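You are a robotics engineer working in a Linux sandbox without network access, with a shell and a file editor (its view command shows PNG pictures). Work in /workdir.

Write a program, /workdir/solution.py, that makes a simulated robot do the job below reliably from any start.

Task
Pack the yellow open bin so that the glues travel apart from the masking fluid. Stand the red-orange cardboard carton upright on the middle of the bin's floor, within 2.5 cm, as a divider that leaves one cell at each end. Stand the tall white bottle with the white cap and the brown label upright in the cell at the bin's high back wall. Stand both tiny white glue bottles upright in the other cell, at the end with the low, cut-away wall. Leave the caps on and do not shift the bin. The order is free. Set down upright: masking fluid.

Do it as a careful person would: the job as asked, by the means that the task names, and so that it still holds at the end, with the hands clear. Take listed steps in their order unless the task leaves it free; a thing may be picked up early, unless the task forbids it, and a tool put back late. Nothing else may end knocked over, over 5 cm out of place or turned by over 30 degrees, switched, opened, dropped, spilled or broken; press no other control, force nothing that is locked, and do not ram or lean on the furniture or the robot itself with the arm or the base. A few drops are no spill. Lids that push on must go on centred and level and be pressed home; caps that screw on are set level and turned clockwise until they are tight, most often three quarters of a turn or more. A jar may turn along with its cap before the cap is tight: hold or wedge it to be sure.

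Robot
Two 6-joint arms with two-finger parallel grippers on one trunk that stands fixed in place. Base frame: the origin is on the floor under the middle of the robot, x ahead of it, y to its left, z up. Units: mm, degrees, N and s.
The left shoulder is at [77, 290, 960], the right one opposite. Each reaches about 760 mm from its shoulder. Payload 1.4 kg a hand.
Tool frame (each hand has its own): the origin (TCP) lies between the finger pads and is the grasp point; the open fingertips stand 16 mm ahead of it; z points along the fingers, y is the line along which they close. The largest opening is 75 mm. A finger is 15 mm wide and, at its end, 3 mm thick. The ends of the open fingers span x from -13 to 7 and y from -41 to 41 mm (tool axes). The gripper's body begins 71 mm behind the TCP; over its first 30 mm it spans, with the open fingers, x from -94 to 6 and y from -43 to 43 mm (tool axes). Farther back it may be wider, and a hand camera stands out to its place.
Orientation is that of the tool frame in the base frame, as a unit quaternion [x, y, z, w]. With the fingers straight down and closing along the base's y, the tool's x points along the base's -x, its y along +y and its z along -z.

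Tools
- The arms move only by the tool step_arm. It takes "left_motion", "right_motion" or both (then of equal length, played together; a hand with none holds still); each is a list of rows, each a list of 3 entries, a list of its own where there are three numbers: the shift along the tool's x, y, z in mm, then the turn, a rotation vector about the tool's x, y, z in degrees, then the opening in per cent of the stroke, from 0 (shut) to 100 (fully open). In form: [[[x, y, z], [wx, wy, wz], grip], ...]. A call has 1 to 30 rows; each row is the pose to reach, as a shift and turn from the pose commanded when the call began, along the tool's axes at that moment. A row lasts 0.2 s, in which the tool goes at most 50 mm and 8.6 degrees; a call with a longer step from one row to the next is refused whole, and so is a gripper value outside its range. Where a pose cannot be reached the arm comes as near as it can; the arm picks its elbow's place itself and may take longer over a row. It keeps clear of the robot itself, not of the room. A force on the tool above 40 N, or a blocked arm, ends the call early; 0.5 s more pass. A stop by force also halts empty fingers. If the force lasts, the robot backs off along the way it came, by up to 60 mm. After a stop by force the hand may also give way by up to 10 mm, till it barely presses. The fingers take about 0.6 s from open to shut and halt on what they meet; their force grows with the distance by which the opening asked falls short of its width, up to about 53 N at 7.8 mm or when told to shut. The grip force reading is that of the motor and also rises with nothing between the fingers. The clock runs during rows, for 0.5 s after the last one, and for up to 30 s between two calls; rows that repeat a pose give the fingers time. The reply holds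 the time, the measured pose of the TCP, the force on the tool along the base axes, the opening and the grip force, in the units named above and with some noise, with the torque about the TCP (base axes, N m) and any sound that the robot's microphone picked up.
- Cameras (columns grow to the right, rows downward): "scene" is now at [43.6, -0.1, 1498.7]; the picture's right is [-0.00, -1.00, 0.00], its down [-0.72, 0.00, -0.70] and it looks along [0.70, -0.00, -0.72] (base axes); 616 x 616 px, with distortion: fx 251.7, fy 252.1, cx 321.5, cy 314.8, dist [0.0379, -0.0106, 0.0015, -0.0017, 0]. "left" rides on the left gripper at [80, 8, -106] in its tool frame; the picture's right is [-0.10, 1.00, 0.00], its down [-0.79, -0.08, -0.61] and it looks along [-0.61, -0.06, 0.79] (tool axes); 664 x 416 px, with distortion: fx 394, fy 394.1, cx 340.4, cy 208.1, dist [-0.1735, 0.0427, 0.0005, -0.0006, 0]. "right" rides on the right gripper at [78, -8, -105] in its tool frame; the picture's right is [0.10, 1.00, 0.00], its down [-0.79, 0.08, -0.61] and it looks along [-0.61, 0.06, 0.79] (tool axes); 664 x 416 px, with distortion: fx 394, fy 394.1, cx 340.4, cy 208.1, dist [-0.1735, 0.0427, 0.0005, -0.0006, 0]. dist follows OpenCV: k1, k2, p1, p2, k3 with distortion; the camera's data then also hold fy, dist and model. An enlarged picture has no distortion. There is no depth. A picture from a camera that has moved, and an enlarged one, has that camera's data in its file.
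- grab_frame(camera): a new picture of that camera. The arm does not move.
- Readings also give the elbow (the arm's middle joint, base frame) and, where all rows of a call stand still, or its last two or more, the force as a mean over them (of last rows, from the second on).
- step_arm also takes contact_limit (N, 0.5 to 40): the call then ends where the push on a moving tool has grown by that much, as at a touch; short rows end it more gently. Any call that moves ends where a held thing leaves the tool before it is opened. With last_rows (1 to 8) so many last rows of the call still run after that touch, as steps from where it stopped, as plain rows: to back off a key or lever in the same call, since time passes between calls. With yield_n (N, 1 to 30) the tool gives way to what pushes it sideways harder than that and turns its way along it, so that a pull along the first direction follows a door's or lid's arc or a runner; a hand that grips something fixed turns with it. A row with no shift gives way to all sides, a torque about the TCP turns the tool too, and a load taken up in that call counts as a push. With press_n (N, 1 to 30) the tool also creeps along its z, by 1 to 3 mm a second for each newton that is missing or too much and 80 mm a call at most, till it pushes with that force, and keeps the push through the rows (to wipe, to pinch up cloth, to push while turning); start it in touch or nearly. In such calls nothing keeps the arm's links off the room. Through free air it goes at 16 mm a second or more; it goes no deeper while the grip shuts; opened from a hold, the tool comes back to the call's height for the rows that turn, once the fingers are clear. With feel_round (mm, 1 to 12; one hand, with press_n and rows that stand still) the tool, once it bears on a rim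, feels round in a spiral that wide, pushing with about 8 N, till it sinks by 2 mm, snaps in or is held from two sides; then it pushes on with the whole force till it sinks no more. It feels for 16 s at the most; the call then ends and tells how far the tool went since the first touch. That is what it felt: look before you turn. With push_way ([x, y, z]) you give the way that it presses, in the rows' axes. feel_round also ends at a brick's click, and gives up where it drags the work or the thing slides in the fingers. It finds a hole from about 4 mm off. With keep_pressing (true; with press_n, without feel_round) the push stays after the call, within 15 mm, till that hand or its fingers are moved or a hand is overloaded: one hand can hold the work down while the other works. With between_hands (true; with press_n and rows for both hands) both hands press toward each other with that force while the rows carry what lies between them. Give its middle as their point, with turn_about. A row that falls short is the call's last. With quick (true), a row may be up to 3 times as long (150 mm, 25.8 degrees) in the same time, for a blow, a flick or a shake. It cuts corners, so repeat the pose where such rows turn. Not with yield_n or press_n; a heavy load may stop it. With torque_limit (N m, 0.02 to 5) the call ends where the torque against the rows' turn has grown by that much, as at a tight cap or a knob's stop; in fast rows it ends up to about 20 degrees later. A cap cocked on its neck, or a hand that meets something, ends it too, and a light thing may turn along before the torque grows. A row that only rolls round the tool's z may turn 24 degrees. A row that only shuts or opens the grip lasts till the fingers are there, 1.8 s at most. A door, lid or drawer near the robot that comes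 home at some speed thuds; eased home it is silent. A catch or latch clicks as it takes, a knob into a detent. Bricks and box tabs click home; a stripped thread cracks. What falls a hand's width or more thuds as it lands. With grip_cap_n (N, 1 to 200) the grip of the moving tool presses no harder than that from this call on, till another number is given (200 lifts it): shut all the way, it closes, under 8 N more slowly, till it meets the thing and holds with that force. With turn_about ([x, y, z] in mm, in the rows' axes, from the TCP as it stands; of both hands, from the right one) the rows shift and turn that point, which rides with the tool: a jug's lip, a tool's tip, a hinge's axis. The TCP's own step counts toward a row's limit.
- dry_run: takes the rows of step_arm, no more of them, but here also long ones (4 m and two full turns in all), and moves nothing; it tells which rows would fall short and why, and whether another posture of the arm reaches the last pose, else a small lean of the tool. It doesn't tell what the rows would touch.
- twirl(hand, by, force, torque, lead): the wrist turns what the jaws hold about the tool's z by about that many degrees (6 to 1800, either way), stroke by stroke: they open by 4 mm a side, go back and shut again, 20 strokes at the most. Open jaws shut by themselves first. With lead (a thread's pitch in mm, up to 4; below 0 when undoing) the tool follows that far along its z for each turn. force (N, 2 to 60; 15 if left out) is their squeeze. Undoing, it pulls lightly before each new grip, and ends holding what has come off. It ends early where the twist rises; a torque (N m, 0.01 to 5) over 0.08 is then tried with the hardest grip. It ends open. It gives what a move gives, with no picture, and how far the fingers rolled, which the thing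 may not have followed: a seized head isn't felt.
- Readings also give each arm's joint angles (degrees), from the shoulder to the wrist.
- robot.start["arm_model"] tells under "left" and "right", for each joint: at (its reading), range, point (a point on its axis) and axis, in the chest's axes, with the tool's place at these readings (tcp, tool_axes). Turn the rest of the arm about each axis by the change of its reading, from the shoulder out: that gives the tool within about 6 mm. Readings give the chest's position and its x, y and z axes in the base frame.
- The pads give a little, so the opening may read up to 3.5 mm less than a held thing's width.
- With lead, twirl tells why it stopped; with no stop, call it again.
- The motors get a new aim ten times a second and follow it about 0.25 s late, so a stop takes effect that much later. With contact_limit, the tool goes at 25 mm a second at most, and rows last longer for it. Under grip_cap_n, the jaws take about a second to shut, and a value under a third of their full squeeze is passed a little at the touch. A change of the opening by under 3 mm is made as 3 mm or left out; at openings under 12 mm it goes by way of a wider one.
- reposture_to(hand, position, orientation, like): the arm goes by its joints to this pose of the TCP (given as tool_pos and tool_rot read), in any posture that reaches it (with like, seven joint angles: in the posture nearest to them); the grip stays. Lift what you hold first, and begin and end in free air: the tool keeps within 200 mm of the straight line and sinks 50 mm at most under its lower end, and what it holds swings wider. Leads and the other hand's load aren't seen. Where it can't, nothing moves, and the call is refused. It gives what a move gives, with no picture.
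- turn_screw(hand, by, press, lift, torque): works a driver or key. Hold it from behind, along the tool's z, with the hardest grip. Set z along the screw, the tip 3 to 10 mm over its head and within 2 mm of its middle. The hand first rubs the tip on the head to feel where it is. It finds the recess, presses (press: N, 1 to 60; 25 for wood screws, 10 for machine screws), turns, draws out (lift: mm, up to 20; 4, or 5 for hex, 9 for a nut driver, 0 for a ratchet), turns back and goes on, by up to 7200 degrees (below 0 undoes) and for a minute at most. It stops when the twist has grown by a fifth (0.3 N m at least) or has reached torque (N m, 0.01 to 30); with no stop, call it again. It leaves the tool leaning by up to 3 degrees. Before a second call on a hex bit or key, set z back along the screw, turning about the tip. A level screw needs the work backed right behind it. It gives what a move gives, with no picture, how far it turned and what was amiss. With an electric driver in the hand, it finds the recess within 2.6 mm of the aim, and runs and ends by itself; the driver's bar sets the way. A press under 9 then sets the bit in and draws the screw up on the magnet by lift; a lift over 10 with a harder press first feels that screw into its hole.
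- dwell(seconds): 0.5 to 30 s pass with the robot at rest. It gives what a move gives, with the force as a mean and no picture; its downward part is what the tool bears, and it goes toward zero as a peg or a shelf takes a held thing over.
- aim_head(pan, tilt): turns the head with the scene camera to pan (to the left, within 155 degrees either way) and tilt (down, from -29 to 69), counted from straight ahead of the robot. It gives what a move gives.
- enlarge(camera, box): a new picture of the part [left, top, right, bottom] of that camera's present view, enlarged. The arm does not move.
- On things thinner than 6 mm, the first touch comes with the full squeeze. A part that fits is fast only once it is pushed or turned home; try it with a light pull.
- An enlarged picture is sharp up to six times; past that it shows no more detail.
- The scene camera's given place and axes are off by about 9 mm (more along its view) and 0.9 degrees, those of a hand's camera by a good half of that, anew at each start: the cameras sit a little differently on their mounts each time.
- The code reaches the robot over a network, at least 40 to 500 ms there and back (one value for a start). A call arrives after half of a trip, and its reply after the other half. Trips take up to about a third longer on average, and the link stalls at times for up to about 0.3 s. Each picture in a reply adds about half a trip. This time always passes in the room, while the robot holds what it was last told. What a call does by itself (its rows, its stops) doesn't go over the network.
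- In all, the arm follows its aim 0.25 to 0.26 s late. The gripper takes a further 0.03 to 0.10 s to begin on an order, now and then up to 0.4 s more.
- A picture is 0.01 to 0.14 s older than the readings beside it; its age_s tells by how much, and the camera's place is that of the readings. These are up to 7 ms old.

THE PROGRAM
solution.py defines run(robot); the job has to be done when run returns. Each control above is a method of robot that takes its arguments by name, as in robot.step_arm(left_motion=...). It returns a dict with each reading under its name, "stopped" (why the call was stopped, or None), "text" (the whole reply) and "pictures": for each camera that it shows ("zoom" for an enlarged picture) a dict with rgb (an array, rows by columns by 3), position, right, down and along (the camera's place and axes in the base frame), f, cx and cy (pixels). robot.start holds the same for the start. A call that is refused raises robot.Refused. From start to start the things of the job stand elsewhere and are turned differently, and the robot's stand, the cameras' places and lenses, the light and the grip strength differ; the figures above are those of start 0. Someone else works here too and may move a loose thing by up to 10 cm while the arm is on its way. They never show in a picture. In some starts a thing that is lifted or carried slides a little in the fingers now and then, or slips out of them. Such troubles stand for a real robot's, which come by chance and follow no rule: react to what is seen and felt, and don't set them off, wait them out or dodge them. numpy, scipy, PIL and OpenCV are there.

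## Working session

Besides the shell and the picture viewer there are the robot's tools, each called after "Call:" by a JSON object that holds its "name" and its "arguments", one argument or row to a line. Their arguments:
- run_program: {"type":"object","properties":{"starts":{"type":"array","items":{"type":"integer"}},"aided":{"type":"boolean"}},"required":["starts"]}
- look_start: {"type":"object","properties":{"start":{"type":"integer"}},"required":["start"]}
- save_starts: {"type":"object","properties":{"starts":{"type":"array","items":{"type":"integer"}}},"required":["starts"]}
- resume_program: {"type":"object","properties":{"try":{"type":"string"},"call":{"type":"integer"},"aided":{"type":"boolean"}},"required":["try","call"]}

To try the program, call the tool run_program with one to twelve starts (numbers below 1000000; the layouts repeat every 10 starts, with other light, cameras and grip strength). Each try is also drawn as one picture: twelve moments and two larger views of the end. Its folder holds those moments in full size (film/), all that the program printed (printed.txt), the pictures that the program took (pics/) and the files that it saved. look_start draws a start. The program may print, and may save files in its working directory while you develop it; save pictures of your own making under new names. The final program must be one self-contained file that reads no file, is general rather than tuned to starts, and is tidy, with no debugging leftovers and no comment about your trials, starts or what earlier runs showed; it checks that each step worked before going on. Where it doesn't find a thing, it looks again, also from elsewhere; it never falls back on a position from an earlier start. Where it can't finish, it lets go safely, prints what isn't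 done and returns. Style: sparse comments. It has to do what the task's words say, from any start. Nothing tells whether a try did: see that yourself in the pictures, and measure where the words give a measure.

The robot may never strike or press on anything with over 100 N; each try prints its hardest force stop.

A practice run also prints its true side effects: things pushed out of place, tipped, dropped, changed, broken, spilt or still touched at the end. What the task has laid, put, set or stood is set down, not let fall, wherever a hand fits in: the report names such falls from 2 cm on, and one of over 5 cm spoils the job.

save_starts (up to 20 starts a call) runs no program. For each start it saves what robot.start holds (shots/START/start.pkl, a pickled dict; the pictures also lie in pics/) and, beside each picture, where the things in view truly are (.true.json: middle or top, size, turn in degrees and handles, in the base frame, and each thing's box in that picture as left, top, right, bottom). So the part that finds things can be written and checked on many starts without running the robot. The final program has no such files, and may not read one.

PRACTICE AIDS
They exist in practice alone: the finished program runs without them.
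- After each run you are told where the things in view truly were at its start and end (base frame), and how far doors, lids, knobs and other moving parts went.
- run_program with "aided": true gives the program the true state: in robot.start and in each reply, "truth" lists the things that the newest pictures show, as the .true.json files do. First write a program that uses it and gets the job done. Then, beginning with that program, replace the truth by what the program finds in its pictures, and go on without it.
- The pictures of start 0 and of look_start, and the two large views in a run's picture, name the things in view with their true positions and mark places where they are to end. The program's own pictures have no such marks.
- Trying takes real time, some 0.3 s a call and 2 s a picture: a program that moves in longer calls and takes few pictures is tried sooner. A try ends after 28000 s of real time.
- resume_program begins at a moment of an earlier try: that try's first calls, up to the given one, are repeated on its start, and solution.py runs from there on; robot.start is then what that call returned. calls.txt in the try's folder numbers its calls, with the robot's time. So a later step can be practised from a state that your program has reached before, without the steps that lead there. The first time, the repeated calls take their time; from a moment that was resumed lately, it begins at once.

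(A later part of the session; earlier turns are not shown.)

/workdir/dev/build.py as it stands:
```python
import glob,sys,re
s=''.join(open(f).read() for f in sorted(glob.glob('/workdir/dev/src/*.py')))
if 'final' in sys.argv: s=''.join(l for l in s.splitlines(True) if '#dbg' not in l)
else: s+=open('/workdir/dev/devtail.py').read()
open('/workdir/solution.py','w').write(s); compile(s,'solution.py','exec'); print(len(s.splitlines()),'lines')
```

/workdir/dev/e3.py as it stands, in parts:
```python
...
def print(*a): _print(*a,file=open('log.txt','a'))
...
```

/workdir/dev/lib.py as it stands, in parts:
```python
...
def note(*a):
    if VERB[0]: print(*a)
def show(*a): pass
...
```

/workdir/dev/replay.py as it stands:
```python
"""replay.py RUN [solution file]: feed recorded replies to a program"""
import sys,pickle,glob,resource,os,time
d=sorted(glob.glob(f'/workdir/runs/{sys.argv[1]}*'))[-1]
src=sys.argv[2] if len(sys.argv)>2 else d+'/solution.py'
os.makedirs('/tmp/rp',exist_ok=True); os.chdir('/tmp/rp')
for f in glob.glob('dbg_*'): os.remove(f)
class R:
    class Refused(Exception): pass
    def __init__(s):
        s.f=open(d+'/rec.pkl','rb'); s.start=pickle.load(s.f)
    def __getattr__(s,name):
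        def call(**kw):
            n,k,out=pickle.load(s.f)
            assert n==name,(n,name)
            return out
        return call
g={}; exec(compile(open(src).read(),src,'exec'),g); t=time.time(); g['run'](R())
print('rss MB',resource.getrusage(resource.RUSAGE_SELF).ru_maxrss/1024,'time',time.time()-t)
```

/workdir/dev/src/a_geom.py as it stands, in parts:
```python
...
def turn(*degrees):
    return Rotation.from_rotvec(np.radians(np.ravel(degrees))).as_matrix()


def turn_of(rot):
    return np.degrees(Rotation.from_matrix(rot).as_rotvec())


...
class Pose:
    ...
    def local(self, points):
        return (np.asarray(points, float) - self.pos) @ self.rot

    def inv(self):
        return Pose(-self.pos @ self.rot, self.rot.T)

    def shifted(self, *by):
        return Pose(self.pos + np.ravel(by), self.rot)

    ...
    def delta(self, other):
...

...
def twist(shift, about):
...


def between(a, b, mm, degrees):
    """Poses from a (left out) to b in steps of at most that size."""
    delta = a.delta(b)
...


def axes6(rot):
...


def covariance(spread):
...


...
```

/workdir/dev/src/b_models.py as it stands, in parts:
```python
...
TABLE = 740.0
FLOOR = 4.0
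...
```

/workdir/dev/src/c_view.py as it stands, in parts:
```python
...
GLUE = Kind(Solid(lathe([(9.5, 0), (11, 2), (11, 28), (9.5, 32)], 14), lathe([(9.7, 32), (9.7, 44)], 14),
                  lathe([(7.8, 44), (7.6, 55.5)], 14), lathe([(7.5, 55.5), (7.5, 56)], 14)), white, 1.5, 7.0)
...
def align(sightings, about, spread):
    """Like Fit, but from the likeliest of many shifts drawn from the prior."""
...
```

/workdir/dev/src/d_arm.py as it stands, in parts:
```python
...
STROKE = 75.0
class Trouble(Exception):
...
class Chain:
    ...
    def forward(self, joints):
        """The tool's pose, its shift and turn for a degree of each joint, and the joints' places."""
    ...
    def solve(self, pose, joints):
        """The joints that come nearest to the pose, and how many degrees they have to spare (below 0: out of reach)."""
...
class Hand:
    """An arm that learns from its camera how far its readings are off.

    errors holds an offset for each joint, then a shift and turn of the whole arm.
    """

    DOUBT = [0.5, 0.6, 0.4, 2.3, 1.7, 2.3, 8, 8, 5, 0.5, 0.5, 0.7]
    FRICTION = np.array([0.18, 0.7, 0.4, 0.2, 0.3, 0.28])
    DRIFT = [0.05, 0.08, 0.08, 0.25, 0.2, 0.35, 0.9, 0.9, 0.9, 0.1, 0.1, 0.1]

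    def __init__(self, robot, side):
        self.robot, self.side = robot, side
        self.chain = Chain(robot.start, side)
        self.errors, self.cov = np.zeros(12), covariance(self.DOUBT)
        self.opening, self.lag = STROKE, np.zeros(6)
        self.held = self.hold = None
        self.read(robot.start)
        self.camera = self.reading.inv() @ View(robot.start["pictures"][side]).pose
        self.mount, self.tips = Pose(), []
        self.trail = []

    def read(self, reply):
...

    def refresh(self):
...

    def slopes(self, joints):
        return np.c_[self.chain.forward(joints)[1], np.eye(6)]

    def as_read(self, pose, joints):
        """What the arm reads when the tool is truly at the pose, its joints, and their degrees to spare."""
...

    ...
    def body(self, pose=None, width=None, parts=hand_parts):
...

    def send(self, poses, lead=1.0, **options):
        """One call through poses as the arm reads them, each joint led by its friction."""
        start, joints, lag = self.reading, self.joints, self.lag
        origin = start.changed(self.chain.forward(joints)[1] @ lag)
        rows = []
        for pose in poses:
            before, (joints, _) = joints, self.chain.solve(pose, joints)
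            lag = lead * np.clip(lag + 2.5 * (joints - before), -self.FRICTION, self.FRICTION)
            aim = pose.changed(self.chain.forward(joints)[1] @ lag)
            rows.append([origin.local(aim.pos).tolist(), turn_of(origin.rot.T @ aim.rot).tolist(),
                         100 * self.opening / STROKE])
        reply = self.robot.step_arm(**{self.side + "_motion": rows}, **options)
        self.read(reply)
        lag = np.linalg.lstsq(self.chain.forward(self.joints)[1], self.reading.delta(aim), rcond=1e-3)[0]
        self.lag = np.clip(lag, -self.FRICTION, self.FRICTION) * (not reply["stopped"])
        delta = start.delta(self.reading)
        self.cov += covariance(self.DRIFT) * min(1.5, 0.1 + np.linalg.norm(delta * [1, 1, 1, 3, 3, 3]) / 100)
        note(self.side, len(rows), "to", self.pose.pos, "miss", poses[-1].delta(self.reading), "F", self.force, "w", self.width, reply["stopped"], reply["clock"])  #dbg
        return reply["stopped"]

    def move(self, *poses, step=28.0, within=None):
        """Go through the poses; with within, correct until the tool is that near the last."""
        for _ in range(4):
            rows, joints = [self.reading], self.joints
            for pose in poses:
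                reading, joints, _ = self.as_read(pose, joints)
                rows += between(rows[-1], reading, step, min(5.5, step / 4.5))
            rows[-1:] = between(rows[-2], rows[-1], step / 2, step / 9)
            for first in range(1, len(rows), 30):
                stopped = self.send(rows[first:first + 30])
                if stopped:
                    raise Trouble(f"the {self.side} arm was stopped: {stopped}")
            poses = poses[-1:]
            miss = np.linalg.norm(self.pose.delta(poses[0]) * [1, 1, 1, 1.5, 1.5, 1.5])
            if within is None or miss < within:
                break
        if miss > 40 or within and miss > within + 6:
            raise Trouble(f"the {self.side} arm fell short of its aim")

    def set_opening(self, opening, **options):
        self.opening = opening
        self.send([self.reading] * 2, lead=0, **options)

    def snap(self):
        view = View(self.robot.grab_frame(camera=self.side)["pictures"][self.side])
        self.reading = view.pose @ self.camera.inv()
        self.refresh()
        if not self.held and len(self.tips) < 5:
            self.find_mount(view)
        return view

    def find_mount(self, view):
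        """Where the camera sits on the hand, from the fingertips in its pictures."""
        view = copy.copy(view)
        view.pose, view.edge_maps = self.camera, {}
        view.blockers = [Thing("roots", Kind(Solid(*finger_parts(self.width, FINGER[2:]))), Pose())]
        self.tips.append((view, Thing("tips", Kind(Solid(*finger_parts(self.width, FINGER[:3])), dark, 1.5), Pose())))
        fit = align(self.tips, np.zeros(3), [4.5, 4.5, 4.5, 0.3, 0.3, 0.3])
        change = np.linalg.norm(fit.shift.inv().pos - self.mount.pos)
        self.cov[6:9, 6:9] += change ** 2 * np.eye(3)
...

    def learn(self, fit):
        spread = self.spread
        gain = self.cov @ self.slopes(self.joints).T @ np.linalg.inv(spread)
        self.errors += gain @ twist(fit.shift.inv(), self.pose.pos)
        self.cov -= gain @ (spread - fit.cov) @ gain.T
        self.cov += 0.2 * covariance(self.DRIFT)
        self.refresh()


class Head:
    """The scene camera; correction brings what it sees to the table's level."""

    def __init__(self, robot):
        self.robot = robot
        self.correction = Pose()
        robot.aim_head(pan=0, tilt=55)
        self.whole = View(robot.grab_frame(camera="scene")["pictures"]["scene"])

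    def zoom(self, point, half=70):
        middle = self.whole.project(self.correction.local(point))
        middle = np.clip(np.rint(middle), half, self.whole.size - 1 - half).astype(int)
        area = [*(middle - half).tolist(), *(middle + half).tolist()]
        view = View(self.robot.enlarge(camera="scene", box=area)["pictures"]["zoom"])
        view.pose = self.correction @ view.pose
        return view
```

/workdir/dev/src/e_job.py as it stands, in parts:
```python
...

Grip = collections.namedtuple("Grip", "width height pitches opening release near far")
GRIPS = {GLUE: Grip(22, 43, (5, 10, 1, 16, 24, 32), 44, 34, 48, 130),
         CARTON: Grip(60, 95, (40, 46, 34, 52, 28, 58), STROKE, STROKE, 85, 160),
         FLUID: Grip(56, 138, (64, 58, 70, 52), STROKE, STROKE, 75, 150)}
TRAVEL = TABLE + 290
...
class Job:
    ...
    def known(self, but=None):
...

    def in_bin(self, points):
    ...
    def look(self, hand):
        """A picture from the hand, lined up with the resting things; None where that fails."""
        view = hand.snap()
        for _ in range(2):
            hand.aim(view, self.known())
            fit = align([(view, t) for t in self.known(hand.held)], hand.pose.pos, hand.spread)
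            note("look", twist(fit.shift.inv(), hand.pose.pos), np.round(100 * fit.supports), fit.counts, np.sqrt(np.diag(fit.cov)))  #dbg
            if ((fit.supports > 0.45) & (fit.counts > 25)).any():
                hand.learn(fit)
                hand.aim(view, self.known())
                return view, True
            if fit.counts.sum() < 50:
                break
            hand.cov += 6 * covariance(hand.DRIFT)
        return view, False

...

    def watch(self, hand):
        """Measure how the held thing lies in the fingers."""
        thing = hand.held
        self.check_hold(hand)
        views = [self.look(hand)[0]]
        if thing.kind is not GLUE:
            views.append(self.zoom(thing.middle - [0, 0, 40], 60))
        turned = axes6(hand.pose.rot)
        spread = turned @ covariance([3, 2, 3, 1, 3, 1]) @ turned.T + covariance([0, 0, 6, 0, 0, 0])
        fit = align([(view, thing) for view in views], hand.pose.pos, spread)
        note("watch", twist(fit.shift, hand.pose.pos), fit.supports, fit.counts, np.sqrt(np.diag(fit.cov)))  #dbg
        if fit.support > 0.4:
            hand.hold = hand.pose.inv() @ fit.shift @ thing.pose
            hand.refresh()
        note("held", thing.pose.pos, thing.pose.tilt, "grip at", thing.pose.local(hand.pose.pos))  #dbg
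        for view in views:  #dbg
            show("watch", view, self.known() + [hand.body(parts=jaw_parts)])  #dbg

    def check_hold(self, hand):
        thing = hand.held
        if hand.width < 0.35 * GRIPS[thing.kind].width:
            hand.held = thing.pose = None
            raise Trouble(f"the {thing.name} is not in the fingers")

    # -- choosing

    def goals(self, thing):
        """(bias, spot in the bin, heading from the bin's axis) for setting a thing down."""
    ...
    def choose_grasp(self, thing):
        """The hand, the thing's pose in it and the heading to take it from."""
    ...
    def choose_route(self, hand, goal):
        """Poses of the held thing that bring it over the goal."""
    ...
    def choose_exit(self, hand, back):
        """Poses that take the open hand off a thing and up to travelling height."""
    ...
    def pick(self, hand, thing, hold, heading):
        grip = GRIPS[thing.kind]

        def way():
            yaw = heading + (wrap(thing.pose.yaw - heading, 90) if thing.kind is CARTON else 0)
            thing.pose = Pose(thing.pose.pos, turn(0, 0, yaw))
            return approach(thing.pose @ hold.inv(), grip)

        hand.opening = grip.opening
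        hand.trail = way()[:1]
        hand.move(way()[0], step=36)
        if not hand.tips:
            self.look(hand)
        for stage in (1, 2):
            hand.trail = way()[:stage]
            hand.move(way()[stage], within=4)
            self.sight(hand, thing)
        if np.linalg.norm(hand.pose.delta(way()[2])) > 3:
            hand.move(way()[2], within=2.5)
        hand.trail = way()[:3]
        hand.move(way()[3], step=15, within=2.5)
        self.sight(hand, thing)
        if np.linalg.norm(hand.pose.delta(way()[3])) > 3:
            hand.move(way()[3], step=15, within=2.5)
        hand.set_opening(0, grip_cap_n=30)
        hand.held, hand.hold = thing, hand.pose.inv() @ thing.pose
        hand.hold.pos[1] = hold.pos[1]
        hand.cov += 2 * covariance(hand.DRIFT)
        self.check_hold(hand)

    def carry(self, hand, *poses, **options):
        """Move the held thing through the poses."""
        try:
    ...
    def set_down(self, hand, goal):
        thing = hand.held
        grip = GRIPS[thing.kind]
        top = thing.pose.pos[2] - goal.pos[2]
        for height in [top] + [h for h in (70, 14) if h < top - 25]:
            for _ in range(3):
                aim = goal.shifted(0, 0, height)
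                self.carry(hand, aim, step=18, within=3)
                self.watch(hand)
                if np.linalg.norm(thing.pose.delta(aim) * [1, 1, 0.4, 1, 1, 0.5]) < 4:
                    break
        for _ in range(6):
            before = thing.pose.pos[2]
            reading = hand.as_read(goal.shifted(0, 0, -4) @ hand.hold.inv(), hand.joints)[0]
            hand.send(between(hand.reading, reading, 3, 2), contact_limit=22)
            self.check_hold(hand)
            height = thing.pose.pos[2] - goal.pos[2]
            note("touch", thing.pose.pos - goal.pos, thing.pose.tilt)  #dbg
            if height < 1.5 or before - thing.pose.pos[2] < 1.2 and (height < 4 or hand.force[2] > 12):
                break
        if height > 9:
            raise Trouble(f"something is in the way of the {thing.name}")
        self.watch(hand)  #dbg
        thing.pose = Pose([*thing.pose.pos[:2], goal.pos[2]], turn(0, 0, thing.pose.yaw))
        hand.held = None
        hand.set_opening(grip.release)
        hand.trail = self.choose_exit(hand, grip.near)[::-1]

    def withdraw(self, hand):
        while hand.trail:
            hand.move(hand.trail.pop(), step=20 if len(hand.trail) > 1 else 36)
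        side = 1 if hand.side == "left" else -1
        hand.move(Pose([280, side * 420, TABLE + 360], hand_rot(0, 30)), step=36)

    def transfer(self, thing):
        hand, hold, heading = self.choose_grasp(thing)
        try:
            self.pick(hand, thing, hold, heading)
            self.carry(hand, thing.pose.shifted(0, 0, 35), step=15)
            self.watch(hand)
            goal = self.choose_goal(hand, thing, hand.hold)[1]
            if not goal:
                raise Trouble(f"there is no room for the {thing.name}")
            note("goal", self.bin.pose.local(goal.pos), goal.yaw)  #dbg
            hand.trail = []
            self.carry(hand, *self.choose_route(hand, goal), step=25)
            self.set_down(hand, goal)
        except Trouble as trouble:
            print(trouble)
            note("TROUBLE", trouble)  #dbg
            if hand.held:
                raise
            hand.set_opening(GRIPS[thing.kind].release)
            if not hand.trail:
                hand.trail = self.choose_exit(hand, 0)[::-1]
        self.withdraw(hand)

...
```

```bash
cd /workdir/dev; python - <<'E'
p='src/d_arm.py'; s=open(p).read()
s=s.replace('''    DRIFT = [''','''    COMPLIANCE = np.array([0.72, 0.72, 0.72, 5.7, 5.7, 5.7])  # degrees per N m
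    DRIFT = [''')
s=s.replace("self.opening, self.lag = STROKE, np.zeros(6)","self.opening, self.lag, self.load = STROKE, np.zeros(6), 0.0")
old=s[s.index("    def send("):s.index("        delta = start.delta(self.reading)")]
new='''    def sag(self, joints, load):
        return self.COMPLIANCE * load * np.degrees(self.chain.forward(joints)[1][2]) / 1000

    def command(self, pose, joints, lag, load):
        """The aim that holds the soft arm at a pose against its friction and a load."""
        return self.chain.forward(joints + lag + self.sag(joints, load))[0] @ self.chain.forward(joints)[0].inv() @ pose

    def send(self, poses, lead=1.0, load=None, **options):
        """One call through poses as the arm reads them, while the load that it bears goes to the given one."""
        start, joints, lag = self.reading, self.joints, self.lag
        origin = self.command(start, joints, lag, self.load)
        rows = []
        for pose, self.load in zip(poses, np.linspace(self.load, self.load if load is None else load, len(poses) + 1)[1:]):
            before, (joints, _) = joints, self.chain.solve(pose, joints)
            lag = lead * np.clip(lag + 2.5 * (joints - before), -self.FRICTION, self.FRICTION)
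            aim = self.command(pose, joints, lag, self.load)
            rows.append([origin.local(aim.pos).tolist(), turn_of(origin.rot.T @ aim.rot).tolist(),
                         100 * self.opening / STROKE])
        reply = self.robot.step_arm(**{self.side + "_motion": rows}, **options)
        self.read(reply)
        miss = self.command(self.reading, self.joints, 0, self.load).delta(aim)
        lag = np.linalg.lstsq(self.chain.forward(self.joints)[1], miss, rcond=1e-3)[0]
        self.lag = np.clip(lag, -self.FRICTION, self.FRICTION) * (not reply["stopped"])
'''
s=s.replace(old,new)
s=s.replace('''    def snap(self):''','''    def bear(self, load):
        self.send([self.reading] * (2 + int(abs(load - self.load))), lead=0, load=load)

    def snap(self):''')
old=s[s.index("    def learn("):s.index("class Head")]
new='''    def learn(self, shift, prior, posterior):
        """Take in a fit that shifted the tool; its prior may hold more doubt than the arm's own."""
        gain = self.cov @ self.slopes(self.joints).T @ np.linalg.inv(prior)
        self.errors += gain @ twist(shift, self.pose.pos)
        self.cov -= gain @ (prior - posterior) @ gain.T
        self.cov += 0.2 * covariance(self.DRIFT)
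        self.refresh()


'''
s=s.replace(old,new)
open(p,'w').write(s)

p='src/e_job.py'; s=open(p).read()
s=s.replace("hand.learn(fit)","hand.learn(fit.shift.inv(), hand.spread, fit.cov)")
s=s.replace('"width height pitches opening release near far")','"width weight squeeze height pitches opening release near far")')
s=s.replace("Grip(22, 43,","Grip(22, 0.0, 30, 43,").replace("Grip(60, 95,","Grip(60, 1.0, 30, 95,").replace("Grip(56, 138,","Grip(56, 4.4, 45, 138,")
old=s[s.index("    def watch("):s.index("    def check_hold")]
new='''    def watch(self, hand):
        """Measure how the held thing lies in the fingers, and where that is."""
        thing = hand.held
        self.check_hold(hand)
        view = self.look(hand)[0]
        turned = axes6(hand.pose.rot)
        fits = [align([(view, thing)], hand.pose.pos, turned @ covariance(spread) @ turned.T)
                for spread in ([2, 1, 2, 1, 2, 1], [9, 1, 9, 1, 6, 1])]
        fit = fits[int(fits[1].merit > fits[0].merit + 3)]
        note("watch", twist(fit.shift, hand.pose.pos), [(round(float(f.support), 2), round(f.merit)) for f in fits], fit.counts, np.sqrt(np.diag(fit.cov)))  #dbg
        doubt = turned @ covariance([9, 1, 9, 1, 6, 1]) @ turned.T
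        if fit.support > 0.3:
            hand.hold_at(fit.shift @ thing.pose)
            doubt = fit.cov + covariance([1.5, 1.5, 1.5, 0.7, 0.7, 0.7])
        show("watch", view, self.known() + [hand.body(parts=jaw_parts)])  #dbg
        if thing.kind is not GLUE:
            view, prior = self.zoom(thing.middle - [0, 0, 40], 60), hand.spread + doubt
            fit = align([(view, thing)], hand.pose.pos, prior)
            note("from head", twist(fit.shift, hand.pose.pos), fit.support, fit.counts)  #dbg
            if fit.support > 0.4 and fit.counts[0] > 40:
                pose = fit.shift @ thing.pose
                hand.learn(fit.shift, prior, fit.cov)
                hand.hold_at(pose)
            show("watch", view, self.known() + [hand.body(parts=jaw_parts)])  #dbg
        note("held", thing.pose.pos, thing.pose.tilt, "grip at", thing.pose.local(hand.pose.pos))  #dbg

'''
s=s.replace(old,new)
s=s.replace('''            hand.held = thing.pose = None
''','''            hand.held, hand.load, thing.pose = None, 0.0, None
''')
s=s.replace("hand.set_opening(0, grip_cap_n=30)","hand.set_opening(0, grip_cap_n=grip.squeeze)")
s=s.replace('''        hand.cov += 2 * covariance(hand.DRIFT)
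        self.check_hold(hand)
''','''        hand.cov += 2 * covariance(hand.DRIFT)
        self.check_hold(hand)
        if grip.weight:
            hand.bear(grip.weight)
''')
old=s[s.index("        for _ in range(6):\n            before"):s.index("    def withdraw")]
new='''        for _ in range(4):
            before = thing.pose.pos[2]
            reading = hand.as_read(goal.shifted(0, 0, -3) @ hand.hold.inv(), hand.joints)[0]
            hand.send(between(hand.reading, reading, 3, 2), contact_limit=22)
            self.check_hold(hand)
            height = thing.pose.pos[2] - goal.pos[2]
            note("touch", thing.pose.pos - goal.pos, thing.pose.tilt)  #dbg
            if height < 2.5 or before - thing.pose.pos[2] < 1.5:
                break
        if height > 9:
            raise Trouble(f"something is in the way of the {thing.name}")
        self.let_go(hand, goal.pos[2])

    def let_go(self, hand, level):
        thing = hand.held
        grip = GRIPS[thing.kind]
        if hand.load:
            hand.bear(0)
        note("down", thing.pose.pos, thing.pose.tilt)  #dbg
        thing.pose = Pose([*thing.pose.pos[:2], level], turn(0, 0, thing.pose.yaw))
        hand.held = None
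        hand.set_opening(grip.release)
        hand.trail = self.choose_exit(hand, grip.near)[::-1]

    def put_back(self, hand, origin):
        try:
            self.carry(hand, *self.choose_route(hand, origin), step=20)
            self.set_down(hand, origin)
        except Trouble as trouble:
            print(trouble)
            if hand.held:
                level = TABLE + FLOOR * self.in_bin(hand.held.pose.pos)
                reading = hand.reading.shifted(0, 0, level - TABLE - hand.held.height)
                hand.send(between(hand.reading, reading, 10, 2)[:30], contact_limit=22)
                self.let_go(hand, level)

'''
s=s.replace(old,new)
s=s.replace('''        thing = hand.held
        grip = GRIPS[thing.kind]
        top =''','''        thing = hand.held
        top =''')
s=s.replace('''            self.pick(hand, thing, hold, heading)
''','''            self.pick(hand, thing, hold, heading)
            origin = Pose([*thing.pose.pos[:2], level], turn(0, 0, thing.pose.yaw))
''')
s=s.replace('''        hand, hold, heading = self.choose_grasp(thing)
''','''        hand, hold, heading = self.choose_grasp(thing)
        level = thing.pose.pos[2]
''')
s=s.replace('''            if hand.held:
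                raise
            hand.set_opening(GRIPS[thing.kind].release)
            if not hand.trail:
''','''            if hand.held:
                hand.trail = []
                self.put_back(hand, origin)
            hand.set_opening(GRIPS[thing.kind].release)
            if not hand.trail:
''')
open(p,'w').write(s)
p='src/d_arm.py'; s=open(p).read()
s=s.replace('''    def slopes(self, joints):''','''    def hold_at(self, pose):
        self.hold = self.pose.inv() @ pose
        self.refresh()

    def slopes(self, joints):''')
open(p,'w').write(s)
E
python build.py
```

```text
1231 lines
```

Call:
{"name": "run_program", "arguments": {
  "starts": [3,4,7,8,9,11],
  "aided": true
}}

```text
start 3: the program ran to its end; ended at 286 s after 178 calls; force stops 0; side effects: parts bin was pushed out of place; picture: runs/011_start3/film.png
truly, at the start (base frame, mm): putty carton middle [496.0, -180.0, 802.0], turned 17.0 degrees; parts bin top [432.0, 76.0, 744.0], turned -180.0 degrees; masking fluid bottle middle [566.0, -55.0, 842.0], turned -90.0 degrees; glue bottle middle [408.0, 224.0, 762.0], turned -90.0 degrees; glue bottle middle [434.0, 284.0, 762.0], turned -90.0 degrees; lid middle [408.0, 224.0, 784.0], turned -90.0 degrees; parts bin middle [432.0, 76.0, 802.0], turned -180.0 degrees; lid middle [434.0, 284.0, 784.0], turned -90.0 degrees; cool button middle [523.0, 194.0, 770.0], slid to -0.0 (shut 0.0, open 3.0); preheat button middle [526.0, 218.0, 770.0], slid to -0.0 (shut 0.0, open 3.0); print button middle [528.0, 242.0, 770.0], slid to -0.0 (shut 0.0, open 3.0); hex driver middle [485.0, 364.0, 750.0], turned 54.0 degrees; lid middle [566.0, -55.0, 930.0], turned -90.0 degrees; print head middle [647.0, 281.0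, 1011.0], slid to -0.0 (shut -90.0, open 30.0); needle file middle [571.0, 58.0, 745.0], turned 96.0 degrees; left rear truck wheel middle [404.0, 519.0, 793.0], turned to 0.0 degrees (shut 0.0, open 360.0)
truly, at the end (base frame, mm): putty carton middle [491.0, 20.0, 806.0], turned 15.0 degrees; masking fluid bottle middle [553.0, -57.0, 846.0], turned -87.0 degrees; glue bottle middle [461.0, 95.0, 766.0], turned 106.0 degrees; glue bottle middle [492.0, 70.0, 766.0], turned -157.0 degrees; left rear truck wheel middle [404.0, 519.0, 793.0], turned to 0.0 degrees (shut 0.0, open 360.0); truck body shell middle [500.0, 667.0, 892.0], turned -90.0 degrees; hex driver middle [486.0, 363.0, 750.0], turned 54.0 degrees; long nose pliers middle [426.0, 583.0, 744.0], turned -90.0 degrees; print head middle [647.0, 281.0, 1011.0], slid to -0.0 (shut -90.0, open 30.0); battery pack middle [478.0, 660.0, 834.0], turned -90.0 degrees; light bar switch middle [562.0, 404.0, 765.0], turned to 12.0 degrees (shut -12.0, open 12.0); truck power switch middle [557.0, 638.0, 837.0], turned to -12.0 degrees (shut -12.0, open 12.0); printer gantry middle [707.0, 342.0, 1022.0], slid to -0.0 (shut -158.0, open 60.0)
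truly, parts that move: cool button slides from 0 (shut) to 3 (open) mm: -0 at the start, -0 to -0 on the way, -0 at the end; preheat button slides from 0 (shut) to 3 (open) mm: -0 at the start, -0 to -0 on the way, -0 at the end; print button slides from 0 (shut) to 3 (open) mm: -0 at the start, -0 to -0 on the way, -0 at the end; print head slides from -90 (shut) to 30 (open) mm: -0 at the start, -0 to -0 on the way, -0 at the end; left rear truck wheel turns from 0 (shut) to 360 (open) degrees: 0 at the start, 0 to 0 on the way, 0 at the end; long nose pliers handle turns from -4 (shut) to 24 (open) degrees: 0 at the start, 0 to 0 on the way, 0 at the end; light bar switch turns from -12 (shut) to 12 (open) degrees: 12 at the start, 12 to 12 on the way, 12 at the end; printer gantry slides from -158 (shut) to 60 (open) mm: -0 at the start, -0 to -0 on the way, -0 at the end
something is in the way of the masking fluid
the right arm fell short of its aim
stopped: the second glue was not found
not done: second glue, masking fluid

start 4: the program ran to its end; ended at 224 s after 152 calls; force stops 0; side effects: none; picture: runs/011_start4/film.png
truly, at the start (base frame, mm): putty carton middle [517.0, -239.0, 802.0], turned -105.0 degrees; parts bin top [440.0, 0.0, 744.0], turned 180.0 degrees; masking fluid bottle middle [559.0, -123.0, 842.0], turned -2.0 degrees; glue bottle middle [408.0, 174.0, 762.0], turned -90.0 degrees; glue bottle middle [434.0, 234.0, 762.0], turned -90.0 degrees; lid middle [408.0, 174.0, 784.0], turned -90.0 degrees; lid middle [434.0, 234.0, 784.0], turned -90.0 degrees; parts bin middle [440.0, 0.0, 802.0], turned 180.0 degrees; cool button middle [523.0, 144.0, 770.0], slid to -0.0 (shut 0.0, open 3.0); preheat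 button middle [526.0, 168.0, 770.0], slid to -0.0 (shut 0.0, open 3.0); hex driver middle [485.0, 314.0, 750.0], turned 54.0 degrees; print button middle [528.0, 192.0, 770.0], slid to -0.0 (shut 0.0, open 3.0); printer power switch middle [535.0, 106.0, 765.0], turned to 12.0 degrees (shut -12.0, open 12.0); print head middle [647.0, 231.0, 1011.0], slid to -0.0 (shut -90.0, open 30.0); left rear truck wheel middle [404.0, 469.0, 793.0], turned to 0.0 degrees (shut 0.0, open 360.0); lid middle [559.0, -123.0, 930.0], turned -2.0 degrees
truly, at the end (base frame, mm): putty carton middle [438.0, 11.0, 806.0], turned -85.0 degrees; masking fluid bottle middle [449.0, -49.0, 846.0], turned 49.0 degrees; glue bottle middle [429.0, 88.0, 766.0], turned 172.0 degrees; glue bottle middle [448.0, 60.0, 766.0], turned -172.0 degrees; left rear truck wheel middle [404.0, 469.0, 793.0], turned to 0.0 degrees (shut 0.0, open 360.0); truck body shell middle [500.0, 617.0, 892.0], turned -90.0 degrees; battery pack middle [478.0, 610.0, 834.0], turned -90.0 degrees; long nose pliers middle [426.0, 533.0, 744.0], turned -90.0 degrees; hex driver middle [485.0, 314.0, 750.0], turned 54.0 degrees; print head middle [647.0, 231.0, 1011.0], slid to -0.0 (shut -90.0, open 30.0); truck power switch middle [557.0, 588.0, 837.0], turned to -12.0 degrees (shut -12.0, open 12.0); light bar switch middle [562.0, 354.0, 765.0], turned to 12.0 degrees (shut -12.0, open 12.0); model truck middle [500.0, 641.0, 834.0], turned -90.0 degrees; right rear truck wheel middle [596.0, 469.0, 793.0], turned to 0.0 degrees (shut 0.0, open 360.0)
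truly, parts that move: cool button slides from 0 (shut) to 3 (open) mm: -0 at the start, -0 to -0 on the way, -0 at the end; preheat button slides from 0 (shut) to 3 (open) mm: -0 at the start, -0 to -0 on the way, -0 at the end; print button slides from 0 (shut) to 3 (open) mm: -0 at the start, -0 to -0 on the way, -0 at the end; printer power switch turns from -12 (shut) to 12 (open) degrees: 12 at the start, 12 to 12 on the way, 12 at the end; print head slides from -90 (shut) to 30 (open) mm: -0 at the start, -0 to -0 on the way, -0 at the end; left rear truck wheel turns from 0 (shut) to 360 (open) degrees: 0 at the start, 0 to 0 on the way, 0 at the end; right rear truck wheel turns from 0 (shut) to 360 (open) degrees: 0 at the start, 0 to 0 on the way, 0 at the end; truck power switch turns from -12 (shut) to 12 (open) degrees: -12 at the start, -12 to -12 on the way, -12 at the end
the bin is packed

start 7: the program ran to its end; ended at 190 s after 137 calls; force stops 0; side effects: none; picture: runs/011_start7/film.png
truly, at the start (base frame, mm): putty carton middle [470.0, -345.0, 802.0], turned 110.0 degrees; parts bin top [440.0, -50.0, 744.0], turned 180.0 degrees; masking fluid bottle middle [550.0, -215.0, 842.0], turned 95.0 degrees; glue bottle middle [408.0, 124.0, 762.0], turned -90.0 degrees; glue bottle middle [434.0, 184.0, 762.0], turned -90.0 degrees; parts bin middle [440.0, -50.0, 802.0], turned 180.0 degrees; lid middle [408.0, 124.0, 784.0], turned -90.0 degrees; lid middle [550.0, -215.0, 930.0], turned 95.0 degrees; lid middle [434.0, 184.0, 784.0], turned -90.0 degrees; cool button middle [523.0, 94.0, 770.0], slid to -0.0 (shut 0.0, open 3.0); preheat button middle [526.0, 118.0, 770.0], slid to -0.0 (shut 0.0, open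 3.0); print button middle [528.0, 142.0, 770.0], slid to -0.0 (shut 0.0, open 3.0); hex driver middle [485.0, 264.0, 750.0], turned 54.0 degrees; cordless drill middle [675.0, -201.0, 870.0], turned -123.0 degrees; print head middle [647.0, 181.0, 1011.0], slid to -0.0 (shut -90.0, open 30.0); left rear truck wheel middle [404.0, 419.0, 793.0], turned to 0.0 degrees (shut 0.0, open 360.0)
truly, at the end (base frame, mm): putty carton middle [438.0, -45.0, 806.0], turned 90.0 degrees; masking fluid bottle middle [441.0, -113.0, 846.0], turned 169.0 degrees; glue bottle middle [427.0, 37.0, 766.0], turned 172.0 degrees; glue bottle middle [448.0, 5.0, 766.0], turned -168.0 degrees; left rear truck wheel middle [404.0, 419.0, 793.0], turned to 0.0 degrees (shut 0.0, open 360.0); truck body shell middle [500.0, 567.0, 892.0], turned -90.0 degrees; battery pack middle [478.0, 560.0, 834.0], turned -90.0 degrees; lid middle [441.0, -113.0, 934.0], turned 169.0 degrees; long nose pliers middle [426.0, 483.0, 744.0], turned -90.0 degrees; truck power switch middle [557.0, 538.0, 837.0], turned to -12.0 degrees (shut -12.0, open 12.0); model truck middle [500.0, 591.0, 834.0], turned -90.0 degrees; hex driver middle [485.0, 264.0, 750.0], turned 54.0 degrees
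truly, parts that move: cool button slides from 0 (shut) to 3 (open) mm: -0 at the start, -0 to -0 on the way, -0 at the end; preheat button slides from 0 (shut) to 3 (open) mm: -0 at the start, -0 to -0 on the way, -0 at the end; print button slides from 0 (shut) to 3 (open) mm: -0 at the start, -0 to -0 on the way, -0 at the end; print head slides from -90 (shut) to 30 (open) mm: -0 at the start, -0 to -0 on the way, -0 at the end; left rear truck wheel turns from 0 (shut) to 360 (open) degrees: 0 at the start, 0 to 0 on the way, 0 at the end; drill chuck turns from 0 (shut) to 360 (open) degrees: -0 at the start, -0 to -0 on the way, -0 at the end; long nose pliers handle turns from -4 (shut) to 24 (open) degrees: 0 at the start, 0 to 0 on the way, 0 at the end; right rear truck wheel turns from 0 (shut) to 360 (open) degrees: 0 at the start, 0 to 0 on the way, 0 at the end
the bin is packed

start 8: the program ran to its end; ended at 222 s after 155 calls; force stops 0; side effects: none; picture: runs/011_start8/film.png
truly, at the start (base frame, mm): putty carton middle [491.0, -291.0, 802.0], turned -70.0 degrees; parts bin top [440.0, 0.0, 744.0], turned 180.0 degrees; masking fluid bottle middle [566.0, -161.0, 842.0], turned 2.0 degrees; glue bottle middle [408.0, 174.0, 762.0], turned -90.0 degrees; glue bottle middle [434.0, 234.0, 762.0], turned -90.0 degrees; parts bin middle [440.0, 0.0, 802.0], turned 180.0 degrees; lid middle [408.0, 174.0, 784.0], turned -90.0 degrees; lid middle [566.0, -161.0, 930.0], turned 2.0 degrees; lid middle [434.0, 234.0, 784.0], turned -90.0 degrees; cool button middle [523.0, 144.0, 770.0], slid to -0.0 (shut 0.0, open 3.0); preheat button middle [526.0, 168.0, 770.0], slid to -0.0 (shut 0.0, open 3.0); print button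 middle [528.0, 192.0, 770.0], slid to -0.0 (shut 0.0, open 3.0); hex driver middle [485.0, 314.0, 750.0], turned 54.0 degrees; cordless drill middle [675.0, -151.0, 870.0], turned -123.0 degrees; left rear truck wheel middle [404.0, 469.0, 793.0], turned to 0.0 degrees (shut 0.0, open 360.0); pleated test print middle [688.0, 212.0, 913.0], turned -89.0 degrees
truly, at the end (base frame, mm): putty carton middle [436.0, 4.0, 806.0], turned -90.0 degrees; masking fluid bottle middle [437.0, -63.0, 846.0], turned 84.0 degrees; glue bottle middle [428.0, 89.0, 766.0], turned 170.0 degrees; glue bottle middle [450.0, 57.0, 766.0], turned -172.0 degrees; left rear truck wheel middle [404.0, 469.0, 793.0], turned to 0.0 degrees (shut 0.0, open 360.0); truck body shell middle [500.0, 617.0, 892.0], turned -90.0 degrees; battery pack middle [478.0, 610.0, 834.0], turned -90.0 degrees; hex driver middle [485.0, 314.0, 750.0], turned 54.0 degrees; truck power switch middle [557.0, 588.0, 837.0], turned to -12.0 degrees (shut -12.0, open 12.0); print head middle [647.0, 231.0, 1011.0], slid to -0.0 (shut -90.0, open 30.0); lid middle [437.0, -63.0, 934.0], turned 84.0 degrees; model truck middle [500.0, 641.0, 834.0], turned -90.0 degrees; right rear truck wheel middle [596.0, 469.0, 793.0], turned to 0.0 degrees (shut 0.0, open 360.0)
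truly, parts that move: cool button slides from 0 (shut) to 3 (open) mm: -0 at the start, -0 to -0 on the way, -0 at the end; preheat button slides from 0 (shut) to 3 (open) mm: -0 at the start, -0 to -0 on the way, -0 at the end; print button slides from 0 (shut) to 3 (open) mm: -0 at the start, -0 to -0 on the way, -0 at the end; left rear truck wheel turns from 0 (shut) to 360 (open) degrees: 0 at the start, 0 to 0 on the way, 0 at the end; drill chuck turns from 0 (shut) to 360 (open) degrees: -0 at the start, -0 to -0 on the way, -0 at the end; right rear truck wheel turns from 0 (shut) to 360 (open) degrees: 0 at the start, 0 to 0 on the way, 0 at the end; light bar switch turns from -12 (shut) to 12 (open) degrees: 12 at the start, 12 to 12 on the way, 12 at the end; truck power switch turns from -12 (shut) to 12 (open) degrees: -12 at the start, -12 to -12 on the way, -12 at the end
the first glue is not where it was
the bin is packed

start 9: the program ran to its end; ended at 189 s after 141 calls; force stops 0; side effects: none; picture: runs/011_start9/film.png
truly, at the start (base frame, mm): putty carton middle [432.0, -231.0, 802.0], turned 8.0 degrees; parts bin top [397.0, 45.0, 744.0], turned -176.0 degrees; masking fluid bottle middle [487.0, -156.0, 842.0], turned -89.0 degrees; glue bottle middle [358.0, 224.0, 762.0], turned -90.0 degrees; glue bottle middle [384.0, 284.0, 762.0], turned -90.0 degrees; lid middle [358.0, 224.0, 784.0], turned -90.0 degrees; lid middle [384.0, 284.0, 784.0], turned -90.0 degrees; cool button middle [473.0, 194.0, 770.0], slid to -0.0 (shut 0.0, open 3.0); preheat button middle [476.0, 218.0, 770.0], slid to -0.0 (shut 0.0, open 3.0); print button middle [478.0, 242.0, 770.0], slid to -0.0 (shut 0.0, open 3.0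); printer power switch middle [485.0, 156.0, 765.0], turned to 12.0 degrees (shut -12.0, open 12.0); hex driver middle [435.0, 364.0, 750.0], turned 54.0 degrees; parts bin middle [397.0, 45.0, 802.0], turned -176.0 degrees; pleated test print middle [638.0, 262.0, 913.0], turned -89.0 degrees; print bed middle [630.0, 266.0, 826.0], slid to 0.0 (shut -30.0, open 110.0); light bar switch middle [512.0, 404.0, 765.0], turned to 12.0 degrees (shut -12.0, open 12.0)
truly, at the end (base frame, mm): putty carton middle [395.0, 53.0, 806.0], turned 5.0 degrees; masking fluid bottle middle [405.0, -15.0, 846.0], turned -25.0 degrees; glue bottle middle [377.0, 132.0, 766.0], turned 173.0 degrees; glue bottle middle [400.0, 105.0, 766.0], turned -163.0 degrees; left rear truck wheel middle [354.0, 519.0, 793.0], turned to 0.0 degrees (shut 0.0, open 360.0); print head middle [597.0, 281.0, 1011.0], slid to -0.0 (shut -90.0, open 30.0); truck body shell middle [450.0, 667.0, 892.0], turned -90.0 degrees; hex driver middle [435.0, 364.0, 750.0], turned 54.0 degrees; battery pack middle [428.0, 660.0, 834.0], turned -90.0 degrees; printer gantry middle [657.0, 342.0, 1022.0], slid to -0.0 (shut -158.0, open 60.0); long nose pliers middle [376.0, 583.0, 744.0], turned -90.0 degrees; filament tube middle [656.0, 296.0, 1077.0]; head cable middle [658.0, 283.0, 1080.0]; light bar switch middle [512.0, 404.0, 765.0], turned to 12.0 degrees (shut -12.0, open 12.0); truck power switch middle [506.0, 638.0, 837.0], turned to -12.0 degrees (shut -12.0, open 12.0); right rear truck wheel middle [546.0, 519.0, 793.0], turned to 0.0 degrees (shut 0.0, open 360.0)
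truly, parts that move: cool button slides from 0 (shut) to 3 (open) mm: -0 at the start, -0 to -0 on the way, -0 at the end; preheat button slides from 0 (shut) to 3 (open) mm: -0 at the start, -0 to -0 on the way, -0 at the end; print button slides from 0 (shut) to 3 (open) mm: -0 at the start, -0 to -0 on the way, -0 at the end; printer power switch turns from -12 (shut) to 12 (open) degrees: 12 at the start, 12 to 12 on the way, 12 at the end; print bed slides from -30 (shut) to 110 (open) mm: 0 at the start, 0 to 0 on the way, 0 at the end; light bar switch turns from -12 (shut) to 12 (open) degrees: 12 at the start, 12 to 12 on the way, 12 at the end; printer gantry slides from -158 (shut) to 60 (open) mm: -0 at the start, -0 to -0 on the way, -0 at the end; left rear truck wheel turns from 0 (shut) to 360 (open) degrees: 0 at the start, 0 to 0 on the way, 0 at the end
the bin is packed

start 11: the program ran to its end; ended at 271 s after 144 calls; force stops 0; side effects: none; picture: runs/011_start11/film.png
truly, at the start (base frame, mm): putty carton middle [433.0, -232.0, 802.0], turned -117.0 degrees; parts bin top [440.0, -50.0, 744.0], turned 180.0 degrees; masking fluid bottle middle [557.0, -257.0, 842.0], turned 89.0 degrees; glue bottle middle [408.0, 124.0, 762.0], turned -90.0 degrees; glue bottle middle [434.0, 184.0, 762.0], turned -90.0 degrees; lid middle [408.0, 124.0, 784.0], turned -90.0 degrees; lid middle [434.0, 184.0, 784.0], turned -90.0 degrees; parts bin middle [440.0, -50.0, 802.0], turned 180.0 degrees; cool button middle [523.0, 94.0, 770.0], slid to -0.0 (shut 0.0, open 3.0); preheat button middle [526.0, 118.0, 770.0], slid to -0.0 (shut 0.0, open 3.0); print button middle [528.0, 142.0, 770.0], slid to -0.0 (shut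 0.0, open 3.0); lid middle [557.0, -257.0, 930.0], turned 89.0 degrees; hex driver middle [485.0, 264.0, 750.0], turned 54.0 degrees; print head middle [647.0, 181.0, 1011.0], slid to -0.0 (shut -90.0, open 30.0); light bar switch middle [562.0, 304.0, 765.0], turned to 12.0 degrees (shut -12.0, open 12.0); pleated test print middle [688.0, 162.0, 913.0], turned -89.0 degrees
truly, at the end (base frame, mm): putty carton middle [441.0, -44.0, 806.0], turned 180.0 degrees; masking fluid bottle middle [444.0, -113.0, 846.0], turned 155.0 degrees; glue bottle middle [429.0, 37.0, 766.0], turned 172.0 degrees; glue bottle middle [449.0, 6.0, 766.0], turned -172.0 degrees; left rear truck wheel middle [404.0, 419.0, 793.0], turned to 0.0 degrees (shut 0.0, open 360.0); truck body shell middle [500.0, 567.0, 892.0], turned -90.0 degrees; battery pack middle [478.0, 560.0, 834.0], turned -90.0 degrees; lid middle [444.0, -113.0, 934.0], turned 155.0 degrees; truck power switch middle [557.0, 538.0, 837.0], turned to -12.0 degrees (shut -12.0, open 12.0); model truck middle [500.0, 591.0, 834.0], turned -90.0 degrees; hex driver middle [485.0, 264.0, 750.0], turned 54.0 degrees; right rear truck wheel middle [596.0, 419.0, 793.0], turned to 0.0 degrees (shut 0.0, open 360.0); print head middle [647.0, 181.0, 1011.0], slid to -0.0 (shut -90.0, open 30.0); fine paint brush middle [552.0, 408.0, 743.0], turned -119.0 degrees
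truly, parts that move: cool button slides from 0 (shut) to 3 (open) mm: -0 at the start, -0 to -0 on the way, -0 at the end; preheat button slides from 0 (shut) to 3 (open) mm: -0 at the start, -0 to -0 on the way, -0 at the end; print button slides from 0 (shut) to 3 (open) mm: -0 at the start, -0 to -0 on the way, -0 at the end; print head slides from -90 (shut) to 30 (open) mm: -0 at the start, -0 to -0 on the way, -0 at the end; light bar switch turns from -12 (shut) to 12 (open) degrees: 12 at the start, 12 to 12 on the way, 12 at the end; left rear truck wheel turns from 0 (shut) to 360 (open) degrees: 0 at the start, 0 to 0 on the way, 0 at the end; long nose pliers handle turns from -4 (shut) to 24 (open) degrees: 0 at the start, 0 to 0 on the way, 0 at the end; truck power switch turns from -12 (shut) to 12 (open) degrees: -12 at the start, -12 to -12 on the way, -12 at the end
the bin is packed
```

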